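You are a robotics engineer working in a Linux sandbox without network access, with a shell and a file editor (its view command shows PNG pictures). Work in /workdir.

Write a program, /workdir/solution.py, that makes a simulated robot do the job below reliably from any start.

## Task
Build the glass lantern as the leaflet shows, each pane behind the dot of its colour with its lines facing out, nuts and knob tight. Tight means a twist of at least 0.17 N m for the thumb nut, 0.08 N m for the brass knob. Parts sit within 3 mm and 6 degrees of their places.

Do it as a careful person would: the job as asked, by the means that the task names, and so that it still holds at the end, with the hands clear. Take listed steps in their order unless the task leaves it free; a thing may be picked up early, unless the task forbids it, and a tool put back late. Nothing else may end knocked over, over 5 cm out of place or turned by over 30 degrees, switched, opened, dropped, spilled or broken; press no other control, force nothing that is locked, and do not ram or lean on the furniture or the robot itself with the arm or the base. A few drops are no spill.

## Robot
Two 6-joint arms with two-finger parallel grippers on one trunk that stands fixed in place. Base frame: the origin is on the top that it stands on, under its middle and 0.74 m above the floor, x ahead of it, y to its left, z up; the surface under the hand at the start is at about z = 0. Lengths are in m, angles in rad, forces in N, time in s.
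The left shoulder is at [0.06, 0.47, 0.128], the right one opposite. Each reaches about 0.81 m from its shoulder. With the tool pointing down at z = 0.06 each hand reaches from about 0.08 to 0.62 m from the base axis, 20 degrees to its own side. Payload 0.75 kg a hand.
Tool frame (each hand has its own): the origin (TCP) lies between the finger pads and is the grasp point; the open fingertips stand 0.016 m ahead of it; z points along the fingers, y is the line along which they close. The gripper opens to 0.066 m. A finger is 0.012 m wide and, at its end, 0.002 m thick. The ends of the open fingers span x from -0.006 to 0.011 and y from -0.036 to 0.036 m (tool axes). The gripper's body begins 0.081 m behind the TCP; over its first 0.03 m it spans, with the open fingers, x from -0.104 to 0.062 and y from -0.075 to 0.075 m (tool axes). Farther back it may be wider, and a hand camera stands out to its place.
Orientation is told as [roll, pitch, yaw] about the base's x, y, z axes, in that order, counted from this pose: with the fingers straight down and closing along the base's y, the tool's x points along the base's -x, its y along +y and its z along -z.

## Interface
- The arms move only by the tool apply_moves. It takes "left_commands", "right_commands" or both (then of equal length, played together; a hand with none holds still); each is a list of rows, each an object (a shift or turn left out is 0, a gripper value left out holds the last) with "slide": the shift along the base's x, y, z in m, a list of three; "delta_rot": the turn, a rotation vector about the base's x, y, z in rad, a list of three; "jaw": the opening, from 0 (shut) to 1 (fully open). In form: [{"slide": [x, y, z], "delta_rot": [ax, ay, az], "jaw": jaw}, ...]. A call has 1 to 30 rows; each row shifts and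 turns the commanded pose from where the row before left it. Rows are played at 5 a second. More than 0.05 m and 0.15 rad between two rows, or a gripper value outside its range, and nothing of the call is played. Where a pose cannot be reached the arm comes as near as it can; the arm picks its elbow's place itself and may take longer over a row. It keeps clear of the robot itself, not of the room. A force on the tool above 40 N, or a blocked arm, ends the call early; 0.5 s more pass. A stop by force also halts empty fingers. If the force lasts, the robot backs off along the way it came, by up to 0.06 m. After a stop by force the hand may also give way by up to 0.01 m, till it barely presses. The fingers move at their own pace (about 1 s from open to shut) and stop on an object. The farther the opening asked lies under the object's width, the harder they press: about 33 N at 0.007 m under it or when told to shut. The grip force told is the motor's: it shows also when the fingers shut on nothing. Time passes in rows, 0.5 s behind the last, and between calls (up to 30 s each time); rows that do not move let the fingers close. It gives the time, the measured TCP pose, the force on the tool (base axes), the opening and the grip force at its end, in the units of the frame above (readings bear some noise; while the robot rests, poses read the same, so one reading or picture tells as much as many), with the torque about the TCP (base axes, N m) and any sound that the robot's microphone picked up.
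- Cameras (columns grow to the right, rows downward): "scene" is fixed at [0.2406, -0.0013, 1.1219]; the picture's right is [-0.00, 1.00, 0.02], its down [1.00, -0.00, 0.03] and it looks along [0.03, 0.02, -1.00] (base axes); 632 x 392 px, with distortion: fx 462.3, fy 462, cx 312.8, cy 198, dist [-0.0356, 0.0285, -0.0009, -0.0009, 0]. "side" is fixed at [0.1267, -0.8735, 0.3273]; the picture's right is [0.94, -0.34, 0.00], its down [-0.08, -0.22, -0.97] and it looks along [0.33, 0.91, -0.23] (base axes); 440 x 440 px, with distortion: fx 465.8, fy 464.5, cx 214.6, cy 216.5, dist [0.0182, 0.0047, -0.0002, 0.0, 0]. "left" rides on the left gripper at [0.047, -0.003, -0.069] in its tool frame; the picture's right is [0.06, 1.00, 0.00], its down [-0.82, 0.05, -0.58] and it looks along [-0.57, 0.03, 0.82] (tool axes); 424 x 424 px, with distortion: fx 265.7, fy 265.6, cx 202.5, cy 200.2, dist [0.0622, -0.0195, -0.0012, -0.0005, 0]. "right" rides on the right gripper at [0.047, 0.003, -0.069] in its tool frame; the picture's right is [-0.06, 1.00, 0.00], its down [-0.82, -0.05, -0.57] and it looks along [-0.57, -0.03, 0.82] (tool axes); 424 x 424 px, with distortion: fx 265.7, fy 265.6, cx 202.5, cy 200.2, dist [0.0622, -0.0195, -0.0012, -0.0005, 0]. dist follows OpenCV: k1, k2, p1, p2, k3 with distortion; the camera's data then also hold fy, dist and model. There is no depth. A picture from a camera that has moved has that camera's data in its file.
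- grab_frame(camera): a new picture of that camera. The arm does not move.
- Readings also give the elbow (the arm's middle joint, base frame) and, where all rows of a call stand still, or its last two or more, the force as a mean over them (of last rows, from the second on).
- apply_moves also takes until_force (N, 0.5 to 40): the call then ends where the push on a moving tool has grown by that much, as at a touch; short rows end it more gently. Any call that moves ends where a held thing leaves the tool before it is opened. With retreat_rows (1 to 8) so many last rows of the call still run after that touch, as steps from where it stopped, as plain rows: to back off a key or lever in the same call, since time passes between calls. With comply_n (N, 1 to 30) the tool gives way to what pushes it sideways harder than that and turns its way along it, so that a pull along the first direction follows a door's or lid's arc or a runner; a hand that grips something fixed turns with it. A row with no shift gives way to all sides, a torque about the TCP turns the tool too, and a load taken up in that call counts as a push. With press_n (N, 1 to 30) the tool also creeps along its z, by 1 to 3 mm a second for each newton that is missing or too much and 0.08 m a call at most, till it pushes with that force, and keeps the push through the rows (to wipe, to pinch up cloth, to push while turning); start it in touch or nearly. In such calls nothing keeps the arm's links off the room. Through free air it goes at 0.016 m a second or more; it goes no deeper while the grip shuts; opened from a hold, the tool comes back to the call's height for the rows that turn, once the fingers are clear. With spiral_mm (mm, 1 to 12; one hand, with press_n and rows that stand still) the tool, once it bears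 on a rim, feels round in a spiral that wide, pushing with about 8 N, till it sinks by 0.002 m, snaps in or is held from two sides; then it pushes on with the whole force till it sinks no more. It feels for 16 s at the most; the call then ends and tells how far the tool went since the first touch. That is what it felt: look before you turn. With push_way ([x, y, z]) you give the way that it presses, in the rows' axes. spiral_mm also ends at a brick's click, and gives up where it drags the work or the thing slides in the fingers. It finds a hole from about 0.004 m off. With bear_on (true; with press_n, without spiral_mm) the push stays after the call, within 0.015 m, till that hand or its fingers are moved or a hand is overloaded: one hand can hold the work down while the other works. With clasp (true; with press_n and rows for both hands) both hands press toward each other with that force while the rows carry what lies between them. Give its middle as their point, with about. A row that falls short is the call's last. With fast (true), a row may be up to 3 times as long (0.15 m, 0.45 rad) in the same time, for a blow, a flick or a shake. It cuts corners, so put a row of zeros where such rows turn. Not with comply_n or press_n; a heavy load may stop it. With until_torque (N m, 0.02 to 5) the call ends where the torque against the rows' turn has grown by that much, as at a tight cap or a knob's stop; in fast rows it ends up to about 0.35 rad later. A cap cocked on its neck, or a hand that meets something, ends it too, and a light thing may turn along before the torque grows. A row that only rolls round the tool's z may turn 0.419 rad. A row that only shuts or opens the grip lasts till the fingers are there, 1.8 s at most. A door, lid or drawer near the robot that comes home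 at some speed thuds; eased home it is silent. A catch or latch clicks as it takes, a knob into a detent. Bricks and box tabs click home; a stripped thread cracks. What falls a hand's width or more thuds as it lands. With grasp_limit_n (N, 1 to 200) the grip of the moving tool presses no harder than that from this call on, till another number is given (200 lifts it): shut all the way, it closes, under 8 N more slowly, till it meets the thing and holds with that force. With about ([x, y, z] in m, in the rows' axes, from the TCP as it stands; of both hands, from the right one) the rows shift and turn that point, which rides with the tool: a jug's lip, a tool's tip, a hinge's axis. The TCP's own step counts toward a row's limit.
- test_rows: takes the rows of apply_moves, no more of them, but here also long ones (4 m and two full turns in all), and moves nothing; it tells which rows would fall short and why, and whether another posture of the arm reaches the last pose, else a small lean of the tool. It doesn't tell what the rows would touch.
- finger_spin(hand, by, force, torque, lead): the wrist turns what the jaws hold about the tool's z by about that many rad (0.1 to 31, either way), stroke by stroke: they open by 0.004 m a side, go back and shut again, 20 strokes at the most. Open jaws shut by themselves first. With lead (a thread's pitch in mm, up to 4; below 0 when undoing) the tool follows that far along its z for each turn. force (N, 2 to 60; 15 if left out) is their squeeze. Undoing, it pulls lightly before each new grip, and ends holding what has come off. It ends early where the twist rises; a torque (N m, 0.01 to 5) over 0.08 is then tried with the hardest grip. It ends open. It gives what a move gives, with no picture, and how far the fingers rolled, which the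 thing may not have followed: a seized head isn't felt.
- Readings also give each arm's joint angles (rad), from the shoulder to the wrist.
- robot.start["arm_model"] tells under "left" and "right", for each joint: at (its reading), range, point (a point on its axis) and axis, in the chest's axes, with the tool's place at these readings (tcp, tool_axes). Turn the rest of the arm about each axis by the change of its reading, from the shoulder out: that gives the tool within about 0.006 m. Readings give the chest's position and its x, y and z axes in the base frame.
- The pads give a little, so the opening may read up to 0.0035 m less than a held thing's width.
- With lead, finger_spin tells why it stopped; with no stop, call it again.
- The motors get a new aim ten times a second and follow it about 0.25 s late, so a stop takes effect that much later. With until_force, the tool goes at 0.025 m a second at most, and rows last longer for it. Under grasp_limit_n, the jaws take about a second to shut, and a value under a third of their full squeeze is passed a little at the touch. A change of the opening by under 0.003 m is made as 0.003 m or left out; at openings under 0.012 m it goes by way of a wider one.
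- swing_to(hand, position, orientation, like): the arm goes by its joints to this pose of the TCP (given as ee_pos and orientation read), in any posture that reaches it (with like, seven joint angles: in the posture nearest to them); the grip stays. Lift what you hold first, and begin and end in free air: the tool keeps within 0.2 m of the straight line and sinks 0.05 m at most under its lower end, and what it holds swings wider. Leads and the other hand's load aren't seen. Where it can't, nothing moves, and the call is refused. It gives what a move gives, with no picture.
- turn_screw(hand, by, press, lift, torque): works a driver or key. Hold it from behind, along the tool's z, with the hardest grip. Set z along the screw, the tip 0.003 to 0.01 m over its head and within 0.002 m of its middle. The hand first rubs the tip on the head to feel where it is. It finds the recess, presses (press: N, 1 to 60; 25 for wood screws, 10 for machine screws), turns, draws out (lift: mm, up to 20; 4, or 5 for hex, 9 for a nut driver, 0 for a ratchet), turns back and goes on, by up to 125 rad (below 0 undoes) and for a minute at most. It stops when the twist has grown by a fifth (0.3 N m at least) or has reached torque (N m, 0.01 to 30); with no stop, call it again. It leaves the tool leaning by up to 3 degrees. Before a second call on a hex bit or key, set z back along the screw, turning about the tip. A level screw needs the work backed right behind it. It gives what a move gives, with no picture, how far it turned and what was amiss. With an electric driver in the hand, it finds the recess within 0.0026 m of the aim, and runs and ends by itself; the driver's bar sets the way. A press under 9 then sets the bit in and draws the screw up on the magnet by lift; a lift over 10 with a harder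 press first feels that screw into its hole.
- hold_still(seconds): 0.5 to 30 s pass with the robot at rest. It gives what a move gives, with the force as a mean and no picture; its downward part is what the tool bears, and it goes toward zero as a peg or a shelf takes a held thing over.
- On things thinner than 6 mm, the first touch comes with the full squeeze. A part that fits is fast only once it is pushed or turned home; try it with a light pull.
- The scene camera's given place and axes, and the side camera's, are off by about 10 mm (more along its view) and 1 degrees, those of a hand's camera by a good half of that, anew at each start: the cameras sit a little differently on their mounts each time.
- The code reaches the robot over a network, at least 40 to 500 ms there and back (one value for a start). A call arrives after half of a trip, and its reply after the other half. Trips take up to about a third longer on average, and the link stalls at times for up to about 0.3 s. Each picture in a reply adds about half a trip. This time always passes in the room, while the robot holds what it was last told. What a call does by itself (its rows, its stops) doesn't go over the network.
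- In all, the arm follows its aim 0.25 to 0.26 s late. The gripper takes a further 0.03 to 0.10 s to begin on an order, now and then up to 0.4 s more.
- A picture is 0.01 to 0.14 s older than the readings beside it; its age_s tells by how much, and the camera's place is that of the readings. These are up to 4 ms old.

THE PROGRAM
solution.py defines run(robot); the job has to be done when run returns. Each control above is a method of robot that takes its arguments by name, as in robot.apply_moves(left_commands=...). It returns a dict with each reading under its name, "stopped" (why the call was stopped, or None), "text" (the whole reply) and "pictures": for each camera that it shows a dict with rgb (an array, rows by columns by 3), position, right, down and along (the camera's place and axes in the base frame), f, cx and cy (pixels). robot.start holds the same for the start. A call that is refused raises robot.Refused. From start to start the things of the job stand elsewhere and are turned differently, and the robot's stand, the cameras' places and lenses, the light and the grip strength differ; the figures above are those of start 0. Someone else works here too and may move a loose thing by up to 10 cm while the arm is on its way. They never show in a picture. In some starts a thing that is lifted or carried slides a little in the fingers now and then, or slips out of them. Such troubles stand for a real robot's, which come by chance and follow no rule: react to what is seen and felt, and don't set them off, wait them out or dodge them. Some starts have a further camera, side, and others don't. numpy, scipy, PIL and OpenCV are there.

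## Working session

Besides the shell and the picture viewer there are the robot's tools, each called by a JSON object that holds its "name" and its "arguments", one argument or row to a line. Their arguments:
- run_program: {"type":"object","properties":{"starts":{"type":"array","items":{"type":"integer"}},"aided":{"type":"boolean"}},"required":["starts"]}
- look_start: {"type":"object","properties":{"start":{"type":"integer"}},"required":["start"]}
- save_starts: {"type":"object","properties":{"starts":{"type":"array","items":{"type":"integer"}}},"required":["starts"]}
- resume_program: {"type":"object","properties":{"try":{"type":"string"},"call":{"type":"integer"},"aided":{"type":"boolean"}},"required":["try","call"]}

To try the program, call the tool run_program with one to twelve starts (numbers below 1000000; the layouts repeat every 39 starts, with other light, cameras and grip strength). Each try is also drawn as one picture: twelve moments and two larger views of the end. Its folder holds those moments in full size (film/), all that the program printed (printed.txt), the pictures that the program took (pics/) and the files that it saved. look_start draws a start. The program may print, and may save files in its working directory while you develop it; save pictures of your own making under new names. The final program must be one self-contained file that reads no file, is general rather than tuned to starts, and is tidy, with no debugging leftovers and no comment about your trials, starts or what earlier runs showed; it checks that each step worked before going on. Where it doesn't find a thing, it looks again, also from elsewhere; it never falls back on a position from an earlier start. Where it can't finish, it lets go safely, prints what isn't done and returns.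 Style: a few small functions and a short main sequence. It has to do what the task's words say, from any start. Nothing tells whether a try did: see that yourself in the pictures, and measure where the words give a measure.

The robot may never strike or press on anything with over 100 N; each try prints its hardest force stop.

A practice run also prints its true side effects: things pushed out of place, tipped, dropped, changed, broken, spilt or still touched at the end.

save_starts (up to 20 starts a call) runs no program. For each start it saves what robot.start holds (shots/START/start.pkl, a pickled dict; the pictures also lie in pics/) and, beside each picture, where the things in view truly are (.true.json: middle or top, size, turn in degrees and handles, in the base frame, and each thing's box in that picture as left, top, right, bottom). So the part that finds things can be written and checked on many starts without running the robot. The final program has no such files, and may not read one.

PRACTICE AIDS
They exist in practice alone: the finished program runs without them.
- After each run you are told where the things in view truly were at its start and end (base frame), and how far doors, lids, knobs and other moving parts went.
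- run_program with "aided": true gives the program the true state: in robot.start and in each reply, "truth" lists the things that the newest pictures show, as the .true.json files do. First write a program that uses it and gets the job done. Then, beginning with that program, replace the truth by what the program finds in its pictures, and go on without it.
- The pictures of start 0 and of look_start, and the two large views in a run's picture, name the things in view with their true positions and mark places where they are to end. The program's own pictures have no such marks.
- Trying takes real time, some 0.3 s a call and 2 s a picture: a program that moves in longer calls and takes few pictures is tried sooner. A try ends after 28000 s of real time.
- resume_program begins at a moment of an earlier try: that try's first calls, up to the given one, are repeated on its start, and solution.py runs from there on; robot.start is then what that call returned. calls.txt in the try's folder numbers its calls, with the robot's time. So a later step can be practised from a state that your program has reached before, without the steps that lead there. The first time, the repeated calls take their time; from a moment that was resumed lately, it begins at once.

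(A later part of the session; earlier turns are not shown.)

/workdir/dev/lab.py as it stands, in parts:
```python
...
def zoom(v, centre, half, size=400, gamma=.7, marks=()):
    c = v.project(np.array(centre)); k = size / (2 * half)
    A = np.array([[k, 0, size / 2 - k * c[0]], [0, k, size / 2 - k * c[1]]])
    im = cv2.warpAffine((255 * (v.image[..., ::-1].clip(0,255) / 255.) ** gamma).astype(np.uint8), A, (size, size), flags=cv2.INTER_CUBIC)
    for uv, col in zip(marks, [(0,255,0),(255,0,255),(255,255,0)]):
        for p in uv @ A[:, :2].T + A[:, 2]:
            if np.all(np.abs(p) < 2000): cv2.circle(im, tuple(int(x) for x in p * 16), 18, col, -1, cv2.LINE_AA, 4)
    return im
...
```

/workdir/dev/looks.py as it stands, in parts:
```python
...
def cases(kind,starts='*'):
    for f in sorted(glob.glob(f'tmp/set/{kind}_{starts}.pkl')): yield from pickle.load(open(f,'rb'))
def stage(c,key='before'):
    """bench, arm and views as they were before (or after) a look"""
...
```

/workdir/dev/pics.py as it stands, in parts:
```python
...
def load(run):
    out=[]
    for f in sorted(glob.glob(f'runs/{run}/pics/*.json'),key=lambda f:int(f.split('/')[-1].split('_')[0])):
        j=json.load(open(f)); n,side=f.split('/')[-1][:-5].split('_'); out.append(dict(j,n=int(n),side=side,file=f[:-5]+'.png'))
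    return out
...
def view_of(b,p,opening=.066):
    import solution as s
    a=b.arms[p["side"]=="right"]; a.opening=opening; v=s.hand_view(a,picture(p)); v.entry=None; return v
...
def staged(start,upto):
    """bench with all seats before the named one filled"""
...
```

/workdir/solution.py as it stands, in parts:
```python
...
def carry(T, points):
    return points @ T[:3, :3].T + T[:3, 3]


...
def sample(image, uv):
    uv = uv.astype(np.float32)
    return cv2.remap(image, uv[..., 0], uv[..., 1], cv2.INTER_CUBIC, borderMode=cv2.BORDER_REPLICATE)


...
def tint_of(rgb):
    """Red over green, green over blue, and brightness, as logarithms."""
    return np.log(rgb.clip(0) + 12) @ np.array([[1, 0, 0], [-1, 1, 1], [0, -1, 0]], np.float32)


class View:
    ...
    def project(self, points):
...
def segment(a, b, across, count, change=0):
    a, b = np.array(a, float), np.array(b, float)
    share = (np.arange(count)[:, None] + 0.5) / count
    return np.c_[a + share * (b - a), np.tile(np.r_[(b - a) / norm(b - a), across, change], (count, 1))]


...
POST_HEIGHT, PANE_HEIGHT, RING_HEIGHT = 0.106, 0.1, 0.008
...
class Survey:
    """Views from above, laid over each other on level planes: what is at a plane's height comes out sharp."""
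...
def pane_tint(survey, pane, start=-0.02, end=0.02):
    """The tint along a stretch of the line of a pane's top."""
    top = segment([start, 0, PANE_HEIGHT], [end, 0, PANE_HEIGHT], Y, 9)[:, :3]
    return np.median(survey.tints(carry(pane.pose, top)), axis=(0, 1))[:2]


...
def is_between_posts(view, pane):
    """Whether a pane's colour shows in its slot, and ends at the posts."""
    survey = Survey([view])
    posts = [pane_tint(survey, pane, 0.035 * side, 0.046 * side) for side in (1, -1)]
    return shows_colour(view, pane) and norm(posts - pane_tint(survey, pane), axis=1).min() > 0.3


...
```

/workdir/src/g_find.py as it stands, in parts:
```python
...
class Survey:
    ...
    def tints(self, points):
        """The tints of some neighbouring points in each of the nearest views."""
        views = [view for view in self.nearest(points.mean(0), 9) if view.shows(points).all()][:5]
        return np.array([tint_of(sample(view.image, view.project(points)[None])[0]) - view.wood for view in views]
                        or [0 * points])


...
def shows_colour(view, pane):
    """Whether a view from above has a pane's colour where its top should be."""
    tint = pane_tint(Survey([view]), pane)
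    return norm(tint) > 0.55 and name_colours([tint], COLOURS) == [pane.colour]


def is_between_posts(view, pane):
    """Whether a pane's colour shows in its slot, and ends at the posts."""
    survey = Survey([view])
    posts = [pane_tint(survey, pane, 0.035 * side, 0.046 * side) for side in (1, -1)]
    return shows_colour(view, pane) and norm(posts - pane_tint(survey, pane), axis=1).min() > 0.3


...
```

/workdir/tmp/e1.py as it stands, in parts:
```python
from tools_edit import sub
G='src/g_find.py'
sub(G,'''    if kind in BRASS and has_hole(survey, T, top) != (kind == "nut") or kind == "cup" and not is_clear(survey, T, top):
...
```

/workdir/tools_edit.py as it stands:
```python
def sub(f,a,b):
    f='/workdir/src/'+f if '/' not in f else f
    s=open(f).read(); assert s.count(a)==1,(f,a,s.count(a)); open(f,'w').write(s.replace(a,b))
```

```bash
cd /workdir && cat src/h_handle.py
```

```text
# ---------------------------------------------------------------- taking and setting down

# The openings on and clear of a part, the height of the hold on it and its depth beyond the TCP, the grip force,
# the number of equal turns on its seat (0 for a round part) and the play at the mouth of its guide.
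Handling = collections.namedtuple("Handling", "width clear height depth force turns play")
HANDLING = {
    "cup": Handling(0.05, 0.056, 0.028, 0.013, 20, 0, 0.001),
    "candle": Handling(0.04, 0.052, 0.042, 0.006, 20, 0, 0.001),
    "post": Handling(0.024, 0.038, 0.092, 0, 26, 1, 0.0008),
    "pane": Handling(0.006, 0.018, 0.091, 0, 26, 1, 0.0005),
    "ring": Handling(0.058, 0.066, 0.014, 0, 33, 6, 0.0008),
    "nut": Handling(0.025, 0.039, 0.008, 0.0125, 33, 0, 0.0008),
    "cap": Handling(0.052, 0.066, 0.027, 0.005, 26, 0, 0.0008),
    "knob": Handling(0.025, 0.039, 0.017, 0.007, 33, 0, 0.0008),
}
AS_IT_LIES = {"nut": Handling(0.012, 0.026, 0.006, 0.011, 33, 0, 0), "knob": Handling(0.025, 0.039, 0.017, 0.011, 33, 0, 0)}
Plan = collections.namedtuple("Plan", "cost arm part hold seat")
NO_PLAN = Plan(np.inf, None, None, None, None)


def hold_of(kind, azimuth, lean=0.0, depth=None):
    """The tool's pose in the frame of a part that it grips across the middle."""
    handling = HANDLING[kind]
    return pose(handling.height * Z, tool_axes(azimuth, tipping(azimuth, lean))) @ pose(-(depth or handling.depth) * Z)


def holds(part, straight):
    """The holds by which a part can be taken, each with how awkward it is."""
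    kind, handling = part.kind, part.handling
    if part.stays_lying:
        pads, sides = (Z, (np.pi / 2, -np.pi / 2)) if kind == "nut" else (Y, (0, np.pi))
        return [(abs(lean) / 2, pose(handling.height * Z, rot(lean * pads) @ rot(np.pi / 2 * Y))
                 @ upright(-handling.depth * Z, side)) for lean in np.arange(-3, 4) * 0.25 for side in sides]
    if part.lying:
        return [(less, hold_of(kind, azimuth, np.cos(azimuth) * (SLANTS[kind] + most - less), 0.011))
                for azimuth, most in ((0, 0.85), (np.pi, 0.72)) for less in (0, 0.15, 0.3)]
    if kind == "ring":
        middle, clearance = (RING_RADIUS + RING_BORE) / 2, max(0, 0.0035 - part.pose[2, 3])
        return [(0, pose(middle * heading(k * SIXTH) + clearance * Z) @ hold_of(kind, k * SIXTH + side * np.pi / 2))
                for k in range(6) for side in (1, -1)]
    azimuths, drops = ((0, np.pi), (0.006, 0, 0.012)) if kind == "pane" else (np.arange(24) * np.pi / 12, (0,))
    leans, dread = (0,) if straight else np.arange(-4, 5) * 0.12, 1 if handling.turns else 2
    return [(dread * abs(lean) + 2 * max(0, lean - 0.24) + 30 * abs(drop - drops[0]), lifted(hold_of(kind, azimuth, lean), -drop))
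            for azimuth, lean, drop in itertools.product(azimuths, leans, drops)]


def turns_on(seat, part, count):
    """A part's pose on a seat in so many turns. One that lay on its side is left so, or slanting, to fall on its foot."""
    slant = TOPPLED[part.kind][0] if part.stays_lying else SLANTS[part.kind] if part.lying else 0
    rest = pose(part.radius * np.sin(slant) * Z, rot(Y * slant))
    return [seat @ upright(0 * Z, k * 2 * np.pi / count) @ rest for k in range(count)]


def strain(arm, T, rise, slack=0.02):
    """How hard it is for an arm to bring its tool down to a pose from above, where it may fall short by the slack."""
    top = lifted(T, rise)
    excess = norm(arm.wrist(top)) - WRIST_REACH
    if excess > slack or not arm.reaches(T) or not arm.reaches(arm.within_reach(top)):
        return np.inf
    twist, bend = np.abs(arm.readings_for(T)[[3, 5]]), arm.readings_for(top)[4]
    if bend > JOINT_HIGH[4]:
        return np.inf
    stretch = 20 * max(0, excess + 0.012) + 100 * max(0, excess - 0.03)
    return stretch + 0.02 * twist.sum() + 2 * max(0, twist[1] - 2.6) + 2 * max(0, bend - 1.95)


def crowding(bench, arm, part, T, opening):
    """How near the hand comes to other things at a pose, and on its way down to it."""
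    column = [hand(arm.within_reach(lifted(T, height)), opening) for height in (0, 0.05, 0.1, 0.15)]
    room = gap(sum(column, []), bench.obstacles(part), 0.015)
    points = np.vstack([solid.points for solid in column[0]])
    clutter = bench.from_clutter(points[points[:, 2] < 0.025]).min() if points[:, 2].min() < 0.012 else 1
    return np.inf if room < 0.001 else 40 * (0.015 - room + max(0, 0.015 - clutter))


def effort_of_taking(bench, arm, part, T):
    """How hard it will be to take a part once it lies at a pose."""
    return min(awkward + strain(arm, T @ hold, 0.03) + crowding(bench, arm, part, T @ hold, 0.047)
               for awkward, hold in holds(Part(part.kind, T), False))


def remembered(function):
    """Keeps the results of a function of an arm and a pose."""
    known = {}

    def wrapper(arm, T):
        key = arm, (T.round(4) + 0.0).tobytes()
        return known[key] if key in known else known.setdefault(key, function(arm, T))
    return wrapper


def plan(bench, part, seat, rise, straight=False):
    """The easiest way for one arm to take a part and to set it on a seat, in any of its equal turns."""
    handling, options, best = part.handling, [], NO_PLAN
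    seats = turns_on(seat, part, handling.turns or 24)
    strain_there = remembered(lambda arm, T: strain(arm, T, rise, 0.002 if straight else 0.042))
    crowding_here = remembered(lambda arm, T: crowding(bench, arm, part, T, min(OPEN, handling.width + 0.022)))
    crowding_there = remembered(lambda arm, T: crowding(bench, arm, part, T, handling.clear))
    effort_after = remembered(lambda arm, T: effort_of_taking(bench, arm, part, T) if part.stays_lying else 0)
    for arm, (awkward, hold) in itertools.product(bench.arms, holds(part, straight)):
        cost = awkward + strain(arm, part.pose @ hold, 0.03)
        if cost < np.inf:
            options += [Plan(cost + strain_there(arm, seat @ hold), arm, part, hold, seat) for seat in seats]
    for way in sorted(options, key=lambda option: option.cost):
        if way.cost >= best.cost:
            break
        cost = way.cost + crowding_here(way.arm, part.pose @ way.hold) + crowding_there(way.arm, way.seat @ way.hold)
        cost += effort_after(way.arm, way.seat)
        if cost < best.cost:
            best = way._replace(cost=cost)
    return best


def refit(bench, views, part, freedom, frame=None, reach=(0, 0, 0), starts=()):
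    """The pose that fits the views best, of those near the part's own and within reach of the starts."""
    others = solids_of(other for other in bench.parts if other is not part)
    best = fit(views, part, part.pose, freedom, frame, (5, 3, 2, 2), others)[:2]
    if best[1] < 0.8:
        for T in [T for start in starts for T in scan(views, part.shape, start, reach, others, 3)]:
            T, share, _ = fit(views, part, T, freedom, frame, (5, 3, 2, 2), others)
            share -= min(0.1, 0.3 * norm((T - part.pose)[:3, 2]))
            if share > best[1] + 0.12:
                best = T, share - 0.1
    return best


def see_loose(bench, arm, part, reach=0.004, view=None):
    """Corrects the pose of a part at rest; gives the share of its outline that was found."""
    reach = [reach, reach, 0 if part.lying else min(reach, 0.006 + np.ptp(LOOKS[part.kind].levels))]
    part.pose, share = refit(bench, [view or snap(arm)], part, *at_rest(part, part.pose, 0.0005 if part.lying else 0.003, 0.1),
                             reach, [part.pose])
    return share


def is_as_known(view, part):
    """Whether a post's grooves still lie as they were seen, and a pane still has its colour."""
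    if part.kind == "post":
        return abs(groove_turn([(view, part.pose)])) < 0.3
    return part.kind != "pane" or shows_colour(view, part)


def in_fingers(arm):
    """The held part as a body, which most easily swings about the line between the pads."""
    part = arm.held
    frame = pose(carry(arm.tcp, part.handling.depth * Z), part.pose[:3, :3] @ rot(Z * bearing(arm.grip[1, :3])))
    turn = {"post": 0.04, "ring": 0.04, "pane": 0.005}.get(part.kind, FIXED)
    return Body([part], frame, [0.0007, 0.0015, 0.0015, 0.025, 0.009, turn])


def see_held(bench, arm, views):
    """Corrects the pose of the part in the fingers, where it may have swung or slid down."""
    (part,), frame, freedom = in_fingers(arm)
    swings = [angle * frame[:3, 0] for angle in np.arange(-6, 7) * (0.12 if part.kind in BRASS and len(views) > 1 else 0.04)]
    swings += [angle * frame[:3, 1] for angle in (-0.05, 0.05) if part.kind == "ring"]
    slide = min(0.018, LOOKS[part.kind].top / 3)
    starts = [turned_about(lifted(part.pose, 0.006 - slide), frame[:3, 3], swing) for swing in swings]
    part.pose, _ = refit(bench, views, part, freedom, frame, [0, 0, slide + 0.003], starts)
    arm.grip = inv(arm.tcp) @ part.pose


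def trace_pane(bench, view, pane):
    """Moves a pane within its own plane to where its colour fills its outline in a view from the side; tells whether it did."""
    middle = pane.pose @ pose(PANE_HEIGHT / 2 * Z)
    points = carry(middle, CELL * (np.arange(-40, 41)[:, None] * X + np.arange(-50, 51)[:, None, None] * Z))
    tints = tint_of(sample(view.image, view.project(points))) @ [1, 1j, 0]
    tints -= np.median(tints.real) + 1j * np.median(tints.imag)
    seen = view.shows(points.reshape(-1, 3), bench.obstacles(pane)).reshape(points.shape[:2])
    core, slant = np.s_[28:58, 35:46], abs(np.tan(bearing(carry(inv(middle), view.pose[:3, 3])) + np.pi / 2))
    if seen[core].mean() < 0.3 or slant > 3:
        return False
    tints /= np.median(tints[core][seen[core]].real) + 1j * np.median(tints[core][seen[core]].imag)
    alike = seen * (2 * (tints.real - 1.5 * abs(tints.imag)) - 0.9).clip(-0.5, 0.5)
    swings = np.arange(-12, 13) * 0.03
    fills = np.array([cv2.blur(ndimage.rotate(alike, np.degrees(swing), reshape=False, order=1), (29 + int(3 * slant), 49),
                               borderType=cv2.BORDER_CONSTANT) for swing in swings])
    turn, row, column = np.unravel_index(fills.argmax(), fills.shape)
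    if fills.max() < fills[12, 50, 40] + 0.025:
        return False
    pane.pose = middle @ pose(axes=rot(-swings[turn] * Y)) @ pose(CELL * np.array([column - 40, 0, row - 50]) - PANE_HEIGHT / 2 * Z)
    return True


def is_holding(arm, part):
    return abs(arm.opening - part.handling.width + 0.0015) < 0.0035


def close_in(bench, arm, part, hold, heights, see, force):
    """Brings the open fingers round a part, seeing it anew at each of the heights, and shuts them."""
    for attempt, height in enumerate(heights + [0] * 7):
        arm.alight(arm.within_reach(lifted(part.pose @ hold, height)))
        if see(bench, arm, part) < 0.7 * LOOKS[part.kind].share:
            raise Trouble("the %s is no longer where it was seen" % part.kind)
        if norm((part.pose @ hold - arm.tcp)[:3, 3]) < 0.0016 + 0.0003 * attempt:
            break
    else:
        raise Trouble("the fingers do not get round the " + part.kind)
    arm.jaws(0, force)
    if not is_holding(arm, part):
        raise Trouble("the fingers missed the " + part.kind)
    arm.held, arm.grip = part, inv(arm.tcp) @ part.pose
    arm.grip[1, 3] = inv(hold)[1, 3]


def rise(arm, height):
    start = arm.tcp
    arm.go(*[arm.within_reach(lifted(start, share * height)) for share in (0.5, 1)], stride=0.012)


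def take(bench, way):
    """Grips a part and lifts it clear."""
    arm, part = way.arm, way.part
    opening = min(OPEN, part.handling.width + 0.022)
    travel(bench, arm, arm.within_reach(lifted(part.pose @ way.hold, 0.05)), opening=opening)
    view, expected = snap(arm), part.pose
    if see_loose(bench, arm, part, 0.015, view) < 0.75 * LOOKS[part.kind].share or not is_as_known(view, part):
        bench.letdowns.append(expected)
        raise Trouble("the %s is no longer as it was seen" % part.kind)
    close_in(bench, arm, part, way.hold, [0.022], see_loose, part.handling.force)
    part.refuges = refuges(bench, arm, part, part.pose)
    rise(arm, 0.06)


def carrying(arm, seat, height, entry):
    """The tool pose that has the held part over its seat, tipped about the mouth of its guide if out of reach."""
    return arm.within_reach(lifted(seat, height) @ inv(arm.grip), carry(seat, entry * Z))


def offset_of(part, seat):
    """Where a part's origin is in the frame of its seat, and how far it is turned."""
    local = inv(seat) @ part.pose
    turns = part.handling.turns
    return local[:3, 3], wrap(bearing(local[:3, 0]), 2 * np.pi / turns) if turns else 0.0


def sink(arm, depth, stride=0.002):
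    """Lowers the tool from where it is, with no sideways correction."""
    start = arm.tcp
    steps = np.linspace(0, depth, 2 + int(abs(depth) / stride))[1:]
    arm.follow([lifted(start, -step) for step in steps], learn=0)


def let_go(arm):
    part, arm.held = arm.held, None
    arm.jaws(part.handling.clear)


def feel_down(arm, seat):
    """Lowers the held part in steps for as long as it follows; tells whether it got down to the seat's level."""
    heights = [np.inf, (arm.held.pose - seat)[2, 3]]
    while -0.004 < heights[-1] < heights[-2] - 0.004:
        sink(arm, 0.008)
        heights.append((arm.held.pose - seat)[2, 3])
    arm.relax()
    return heights[-1] < (0.012 if arm.held.kind == "pane" else 0.006)


def set_down(bench, arm, seat):
    """Stands the held part on the table, or in its holder, whose slot it feels for."""
    part = arm.held
    travel(bench, arm, carrying(arm, seat, 0.05, 0))
    for aside in (0, 1, -1, 2, -2, 0, 3, -3, 4, -4):
        see_held(bench, arm, [snap(arm)])
        arm.go(*[carrying(arm, seat @ pose(0.001 * aside * Y), height, 0) for height in (0.036, 0.026)], stride=0.005)
        if feel_down(arm, seat) or aside and part.kind != "pane":
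            break
    else:
        raise Trouble("the %s does not come down" % part.kind)
    let_go(arm)
    rise(arm, 0.045)
    part.lying, part.handling = part.stays_lying, HANDLING[part.kind]
    part.pose = seat if part.lying else upright(part.pose[:3, 3], bearing(part.pose[:3, 0]))
    if see_loose(bench, arm, part, 0.012) < LOOKS[part.kind].share:
        raise Trouble("the %s did not stay where it was set down" % part.kind)


def free_spots(bench, part, cost_of):
    """Some places on the table with room for a part, apart from each other and the best first."""
    spots, chosen = CELLS[70:320:8, 90:-90:8].reshape(-1, 3), []
    room = bench.room(spots, part) - part.radius
    headroom = np.min([solid.distance(spots + 0.11 * Z) for solid in bench.obstacles(part)], axis=0)
    cost = cost_of(spots) + 10 * (0.05 - room).clip(0) + 3 * (0.12 - headroom).clip(0)
    cost += 0.3 * norm(spots - part.pose[:3, 3], axis=1)
    for index in np.argsort(cost):
        if room[index] > 0.015 and all(norm(spots[index] - spot) > 0.035 for spot in chosen):
            chosen.append(spots[index])
    return [pose(spot) for spot in chosen[:16]]


def stretch_of(arm):
    """A cost for places on the table, which grows where the arm must stretch."""
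    return lambda spots: 10 * (arm.span(spots) - 0.5).clip(0)


def refuges(bench, arm, part, home):
    """The places where a part in hand may be left, each given once: where it stood, if no peg is there, then free ones."""
    if part.kind in ("pane", "ring") or home[2, 3] < 0.006 and not part.lying:
        yield home
    if part.kind != "pane":
        yield from free_spots(bench, part, stretch_of(arm))


def put_away(bench, arm):
    """Stands the held part where the hand has room for it."""
    part = arm.held

    def cost_of(seat):
        T = seat @ inv(arm.grip)
        return strain(arm, T, 0.05) + crowding(bench, arm, part, T, part.handling.clear)

    for spot in part.refuges:
        seat = min(turns_on(spot, part, 1 if part.kind == "pane" else 12), key=cost_of)
        if cost_of(seat) < (3 if part.kind == "pane" else 0.8):
            return set_down(bench, arm, seat)
    raise Trouble("there is no place to put the %s down" % part.kind)


def plan_shift(bench, part, cost_of, onward=lambda spot: 0):
    """The way to a free place on the table, weighing what the place costs and what the way on from there would."""
    best = NO_PLAN._replace(part=part)
    for rank, spot in enumerate(free_spots(bench, part, cost_of)):
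        way = plan(bench, part, spot, 0.03)
        if way.cost < best.cost:
            best = min(best, way._replace(cost=way.cost + 0.05 * rank + onward(spot)), key=lambda way: way.cost)
        if best.cost < 0.8 + 0.2 * rank:
            break
    return best


def shift_part(bench, way):
    if not way.arm:
        raise Trouble("there is no way to move the %s" % way.part.kind)
    take(bench, way)
    set_down(bench, way.arm, way.seat)


def stand_up(bench, part):
    """Stands a lying part on its foot. One that lies awkwardly for that is first carried off as it lies."""
    cost_of = stretch_of(bench.nearer_arm(part.pose))
    way = plan_shift(bench, part, cost_of)
    part.handling = AS_IT_LIES[part.kind]
    away = plan_shift(bench, part, cost_of)
    if away.cost + 0.3 < way.cost:
        shift_part(bench, away)
        way = plan_shift(bench, part, cost_of)
    part.handling = HANDLING[part.kind]
    shift_part(bench, way)
```

```bash
cd /workdir && ls -t tmp/*.py | head -12; cat tmp/a.py; cat dev/pics.py dev/looks.py; ls tmp/set | head; ls runs | tail -30
```

```text
tmp/a.py
tmp/e.py
tmp/bench_pane.py
tmp/mkset.py
tmp/b.py
tmp/old_sol.py
tmp/all.py
tmp/dry.py
tmp/held.py
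tmp/e1.py
tmp/lenient.py
tmp/a2.py
from dev.pics import *
from dev.looks import *
def d(v,p):
    sv=Survey([v]); return norm([pane_tint(sv,p,.035*x,.046*x) for x in (1,-1)]-pane_tint(sv,p),axis=1).min()
R=[]
for c in cases('pane'):
    if c['tag']=='leave':
        b,arm,V=stage(c,'after'); p=arm.held; assert is_between_posts(V[0],p); R.append((round(d(V[0],p),2),c['name']))
print(sorted(R)[:8])
P={p['n']:p for p in load('044_start232')}
b,k=staged(232,'green pane'); v=view_of(b,P[1052],.018); print(is_between_posts(v,k),d(v,k))
import json,glob,numpy as np,cv2
from tools import *
def load(run):
    out=[]
    for f in sorted(glob.glob(f'runs/{run}/pics/*.json'),key=lambda f:int(f.split('/')[-1].split('_')[0])):
        j=json.load(open(f)); n,side=f.split('/')[-1][:-5].split('_'); out.append(dict(j,n=int(n),side=side,file=f[:-5]+'.png'))
    return out
import pickle
def picture(p): return dict(p,rgb=cv2.imread(p['file'])[...,::-1].copy())
def calibrated(run,start,pics,guess):
    """bench calibrated on these pictures of the base, which stands near the guess"""
    import solution as s
    class R: pass
    R.start=pickle.load(open(f'shots/{start}/start.pkl','rb'))
    b=s.Bench(R); b.base.pose=guess; b.places.append(guess); b.parts.append(b.base)
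    for a in b.arms: a.opening=s.OPEN
    for p in pics:
        a=b.arms[p['side']=='right']; v=s.hand_view(a,picture(p)); T,sh,H=s.spot_base(v,b.base.pose)
        if sh>.6:
            W=np.linalg.cholesky(s.inv(s.inv(H)+np.diag([2e-4]*3+[5e-4]*3)**2)).T
            a.sightings.append(s.Sighting(v,s.inv(v.pose)@T,W,0)); s.calibrate(b.arms,b.places); b.base.pose=b.places[-1]
    print('sightings',[len(a.sightings) for a in b.arms],b.base.pose[:2,3])
    return b
def view_of(b,p,opening=.066):
    import solution as s
    a=b.arms[p["side"]=="right"]; a.opening=opening; v=s.hand_view(a,picture(p)); v.entry=None; return v
def bench_of(start):
    import solution as s
    class R: pass
    R.start=pickle.load(open(f'shots/{start}/start.pkl','rb')); b=s.Bench(R); c=pickle.load(open(f'tmp/cal{start}.pkl','rb'))
    for a,(o,m) in zip(b.arms,c): a.offsets,a.mount=o,m
    b.base.pose=c[2]; b.parts.append(b.base); return b
def staged(start,upto):
    """bench with all seats before the named one filled"""
    import solution as s
    b=bench_of(start); b.dots=pickle.load(open(f'tmp/cal{start}.pkl','rb'))[3]
    b.base.shape=s.Shape(s.rods_outline,*s.SHAPES['base'].solids)
    for seat in s.seats_of(b.dots):
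        p=s.Part(seat.kind,s.locate(b,seat),seat.colour); p.seat=seat; b.parts.append(p)
        if seat.name==upto: return b,p
        p.seated=True
def both(b,arm,own,side,opening):
    import solution as s
    o=view_of(b,own,opening); w=view_of(b,side); w.pose=b.mismatch@w.pose
    w.blinds+=s.fingers(s.inv(w.pose)@arm.tcp,opening); return [o,w]
from dev.lab import *
import types
def cases(kind,starts='*'):
    for f in sorted(glob.glob(f'tmp/set/{kind}_{starts}.pkl')): yield from pickle.load(open(f,'rb'))
def stage(c,key='before'):
    """bench, arm and views as they were before (or after) a look"""
    b=Bench.__new__(Bench); b.parts=partsof(c,key); b.base=next(p for p in b.parts if p.kind=='base'); b.mismatch=pose(); b.stands=b.walls=[]
    part=b.parts[c['index']]; base_after=next(T for k,T,_ in c['after'] if k=='base')
    part.colour=c['name'].split()[0] if part.kind=='pane' else None
    part.seat=Seat(c['name'],part.kind,'base',inv(base_after)@c['seat'],c['entry'],part.colour)
    for p in b.parts:
        if p.kind=='cap' and p is not part: p.seat=Seat('cap','cap','ring',pose(.0032*Z),.0048)
    V=[]
    for pic,P,B in zip(c['pics'],c['poses'] if key=='after' else [c['poses'][0],c['W0']],c['blinds']):
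        v=View(dict(pic,rgb=cv2.imdecode(pic['rgb'],1))); v.pose=P
        for pl in B: f=copy.copy(FINGER); f.planes=pl; v.blinds.append(f)
        V.append(v)
    arm=types.SimpleNamespace(tcp=c['tcp'],held=part,grip=inv(c['tcp'])@part.pose,opening=c['opening'])
    s.both_views=lambda *a:V
    return b,arm,V
def per_view(b,V,part):
    o=solids_of(p for p in b.parts if p is not part)
    R=[]
    for v in V:
        h=adjust([v],[part],[Body([copy.copy(part)],part.pose,[FIXED]*6)],(2,),o)[0][0]; R.append((share_of(h),len(h)))
    return R
def show(b,V,part,half=.08,size=380,also=None):
    o=solids_of(q for q in b.parts if q is not part); c=carry(part.pose,LOOKS[part.kind].top/2*Z)
    return [zoom(v,c,min(212,half*265/norm(v.pose[:3,3]-c)),size,marks=[outline_in(v,part.shape,T,o)[1] for T in [part.pose]+([also] if also is not None else [])]) for v in V]
candle_210.pkl
candle_211.pkl
candle_212.pkl
candle_213.pkl
candle_214.pkl
candle_215.pkl
candle_216.pkl
candle_217.pkl
candle_218.pkl
candle_219.pkl
039_start218
039_start219
040_start220
040_start221
040_start222
040_start223
040_start224
040_start225
040_start226
040_start227
040_start228
040_start229
041_start114
041_start225
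041_start227
041_start7
042_start225
042_start24
043_start225
043_start24
044_start230
044_start231
044_start232
044_start233
044_start234
044_start235
044_start236
044_start237
044_start238
044_start239
```

```bash
cd /workdir && cat > tmp/a.py <<'E'
from dev.pics import *
from dev.looks import *
import solution as s
def d(v,p):
    sv=Survey([v]); t=pane_tint(sv,p); posts=[pane_tint(sv,p,.035*x,.046*x) for x in (1,-1)]
    u=t/norm(t)
    return norm(t),[ (round(float(q@u),2), round(float(abs(np.cross(q,u))),2)) for q in posts]
R=[]
for c in cases('pane'):
    if c['tag']=='leave':
        b,arm,V=stage(c,'after'); p=arm.held; n,q=d(V[0],p); R.append((round(max(x[0]-x[1] for x in q)/n,2),c['name'],round(n,2),q))
for r in sorted(R)[::-1][:12]: print(r)
P={p['n']:p for p in load('044_start232')}
b,k=staged(232,'green pane'); v=view_of(b,P[1052],.018); print(is_between_posts(v,k),d(v,k))
im=zoom(v,carry(k.pose,.098*Z),200,700,marks=[v.project(carry(k.pose,segment([-.046,0,PANE_HEIGHT],[.046,0,PANE_HEIGHT],Y,24)[:,:3]))])
cv2.imwrite('tmp/x.png',im[...,::-1] if False else im)
E
./py tmp/a.py 2>&1 | tail -20; grep -n "def zoom" -A16 tools.py dev/lab.py | head -40
```

```text
/workdir/tmp/a.py:7: DeprecationWarning: Arrays of 2-dimensional vectors are deprecated. Use arrays of 3-dimensional vectors instead. (deprecated in NumPy 2.0)
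  return norm(t),[ (round(float(q@u),2), round(float(abs(np.cross(q,u))),2)) for q in posts]
(np.float32(0.32), 'green pane', np.float32(0.84), [(0.29, 0.02), (0.0, 0.0)])
(np.float32(0.26), 'red pane', np.float32(1.41), [(0.37, 0.0), (0.09, 0.13)])
(np.float32(0.26), 'red pane', np.float32(1.33), [(0.37, 0.03), (0.17, 0.08)])
(np.float32(0.26), 'red pane', np.float32(1.23), [(0.35, 0.03), (0.12, 0.13)])
(np.float32(0.24), 'purple pane', np.float32(1.01), [(0.33, 0.09), (0.0, 0.0)])
(np.float32(0.22), 'red pane', np.float32(1.43), [(0.39, 0.08), (0.12, 0.14)])
(np.float32(0.22), 'red pane', np.float32(1.34), [(0.33, 0.04), (0.0, 0.0)])
(np.float32(0.2), 'green pane', np.float32(1.37), [(0.0, 0.0), (0.36, 0.08)])
(np.float32(0.19), 'red pane', np.float32(1.43), [(0.35, 0.08), (0.0, 0.0)])
(np.float32(0.19), 'red pane', np.float32(1.4), [(0.3, 0.04), (0.0, 0.0)])
(np.float32(0.19), 'red pane', np.float32(1.38), [(0.28, 0.02), (0.12, 0.11)])
(np.float32(0.19), 'red pane', np.float32(1.3), [(0.3, 0.05), (0.2, 0.05)])
True (np.float32(0.9261306), [(1.43, 0.14), (-0.11, 0.05)])
dev/lab.py:25:def zoom(v, centre, half, size=400, gamma=.7, marks=()):
dev/lab.py-26-    c = v.project(np.array(centre)); k = size / (2 * half)
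dev/lab.py-27-    A = np.array([[k, 0, size / 2 - k * c[0]], [0, k, size / 2 - k * c[1]]])
dev/lab.py-28-    im = cv2.warpAffine((255 * (v.image[..., ::-1].clip(0,255) / 255.) ** gamma).astype(np.uint8), A, (size, size), flags=cv2.INTER_CUBIC)
dev/lab.py-29-    for uv, col in zip(marks, [(0,255,0),(255,0,255),(255,255,0)]):
dev/lab.py-30-        for p in uv @ A[:, :2].T + A[:, 2]:
dev/lab.py-31-            if np.all(np.abs(p) < 2000): cv2.circle(im, tuple(int(x) for x in p * 16), 18, col, -1, cv2.LINE_AA, 4)
dev/lab.py-32-    return im
dev/lab.py-33-def Vw(r,e):
dev/lab.py-34-    v=View(r.picture(e['call']));v.pose=e['pose'];v.blinds=fingers(inv(e['pose'])@e['tcp'],e['opening']);return v
dev/lab.py-35-def showfits(r,F,size=300,cols=5,out='tmp/m1.png',half=None):
dev/lab.py-36-    ims=[];labs=[]
dev/lab.py-37-    for f in F:
dev/lab.py-38-        v=Vw(r,f['view']);p=Part(f['what'],f['T']);o=solids_of([Part(*x) for x in f['parts']]);uv=outline_in(v,p.shape,p.pose,o)[1]
dev/lab.py-39-        al=outline_in(v,p.shape,p.pose)[1] if len(uv)<3 else uv
dev/lab.py-40-        lo,hi=(al.min(0),al.max(0)) if len(al) else (np.zeros(2),np.ones(2)*424);c=(lo+hi)/2;P=v.pose[:3,3]+v.rays(c[None])[0]*.1
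dev/lab.py-41-        ims.append(zoom(v,P,half or max((hi-lo).max()*.62,25),size,marks=[uv]));labs.append('%d %s %s'%(f['call'],f['tag'],f['what']))
```

```bash
cd /workdir && cat > tmp/e.py <<'E'
from tools_edit import sub
sub('src/g_find.py','''    posts = [pane_tint(survey, pane, 0.035 * side, 0.046 * side) for side in (1, -1)]
    return shows_colour(view, pane) and norm(posts - pane_tint(survey, pane), axis=1).min() > 0.3
''','''    own, posts = pane_tint(survey, pane), [pane_tint(survey, pane, 0.035 * side, 0.046 * side) for side in (1, -1)]
    return shows_colour(view, pane) and max(posts @ own) < 0.7 * own @ own
''')
sub('src/h_handle.py','''    tints = tint_of(sample(view.image, view.project(points))) @ [1, 1j, 0]
    tints -= np.median(tints.real) + 1j * np.median(tints.imag)
''','''    tints = tint_of(sample(view.image, view.project(points)))[..., :2]
    tints -= np.median(tints, axis=(0, 1))
''')
sub('src/h_handle.py','''    tints /= np.median(tints[core][seen[core]].real) + 1j * np.median(tints[core][seen[core]].imag)
    alike = seen * (2 * (tints.real - 1.5 * abs(tints.imag)) - 0.9).clip(-0.5, 0.5)
''','''    own = np.median(tints[core][seen[core]], axis=0)
    likeness = (tints @ own - 1.5 * abs(tints @ [-own[1], own[0]])) / (own @ own + 1e-6)
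    alike = seen * (2 * likeness - 0.9).clip(-0.5, 0.5)
''')
E
./py tmp/e.py && ./build.sh && cat > tmp/a.py <<'E'
from dev.pics import *
from dev.looks import *
import solution as s
n=0
for c in cases('pane'):
    if c['tag']=='leave':
        b,arm,V=stage(c,'after'); p=arm.held; assert is_between_posts(V[0],p); n+=1
print(n)
P={p['n']:p for p in load('044_start232')}
b,k=staged(232,'green pane'); v=view_of(b,P[1052],.018); print(is_between_posts(v,k))
E
./py tmp/a.py 2>&1 | tail; cat tmp/bench_pane.py; time ./py tmp/bench_pane.py pane any 6 | tail
```

```text
2199 solution.py
120
False
from dev.looks import *
import sys,time
kind=sys.argv[1]; mode=sys.argv[2]; every=int(sys.argv[3]); rng=np.random.default_rng(1); R=[]; bad=[]; t0=time.time()
KNOWN={('215',644),('216',702),('215',647),('215',650)}
for c in [c for c in cases(kind) if c['tag'] in('hover','line_up') and (c['tag']=='hover' or mode=='none')][::every]:
    if (c['run'][-3:],c['call']) in KNOWN: continue
    b,arm,V=stage(c,'after'); G=arm.grip.copy()
    b,arm,V=stage(c,'before'); p=arm.held
    if mode!='none':
        p.pose=arm.tcp@G; arm.grip=G; fr=in_fingers(arm).frame; top=LOOKS[kind].top
        room=top-carry(inv(G),.016*Z)[2]
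        if room<.015: continue
        d=rng.uniform(.004,room); a=rng.uniform(-.02,.02)*(mode=='any'); sw=rng.normal()*(.1 if mode=='any' else .02)
        p.pose=turned_about(pose(fr[:3,2]*d+fr[:3,1]*a)@p.pose,fr[:3,3],sw*fr[:3,0]); arm.grip=inv(arm.tcp)@p.pose
    else: d=a=sw=0
    try: see_offset(b,arm)
    except Trouble as e: print('trouble',e)
    e=six_of(inv(G)@arm.grip); miss=norm(e[:3])>.004 or norm(e[3:5])>.05; R.append(miss)
    if miss:
        print(c['run'][-3:],c['call'],c['name'],'slide %.0f %.0f %.2f'%(d*1e3,a*1e3,sw),'err',(e*MM).round(1)); bad.append(show(b,V,p,.085,300,arm.tcp@G)[1])
print(kind,mode,'missed',sum(R),'of',len(R),'%.1fs each'%((time.time()-t0)/len(R)))
if bad: montage(bad[:15],'tmp/m.png',5)
211 663 blue pane slide 28 -8 0.04 err [ 0.6 -0.3  5.2 -0.1  0.6 -0.3]
pane any missed 1 of 21 0.6s each
real	0m12.546s
user	0m14.702s
sys	0m0.192s
```

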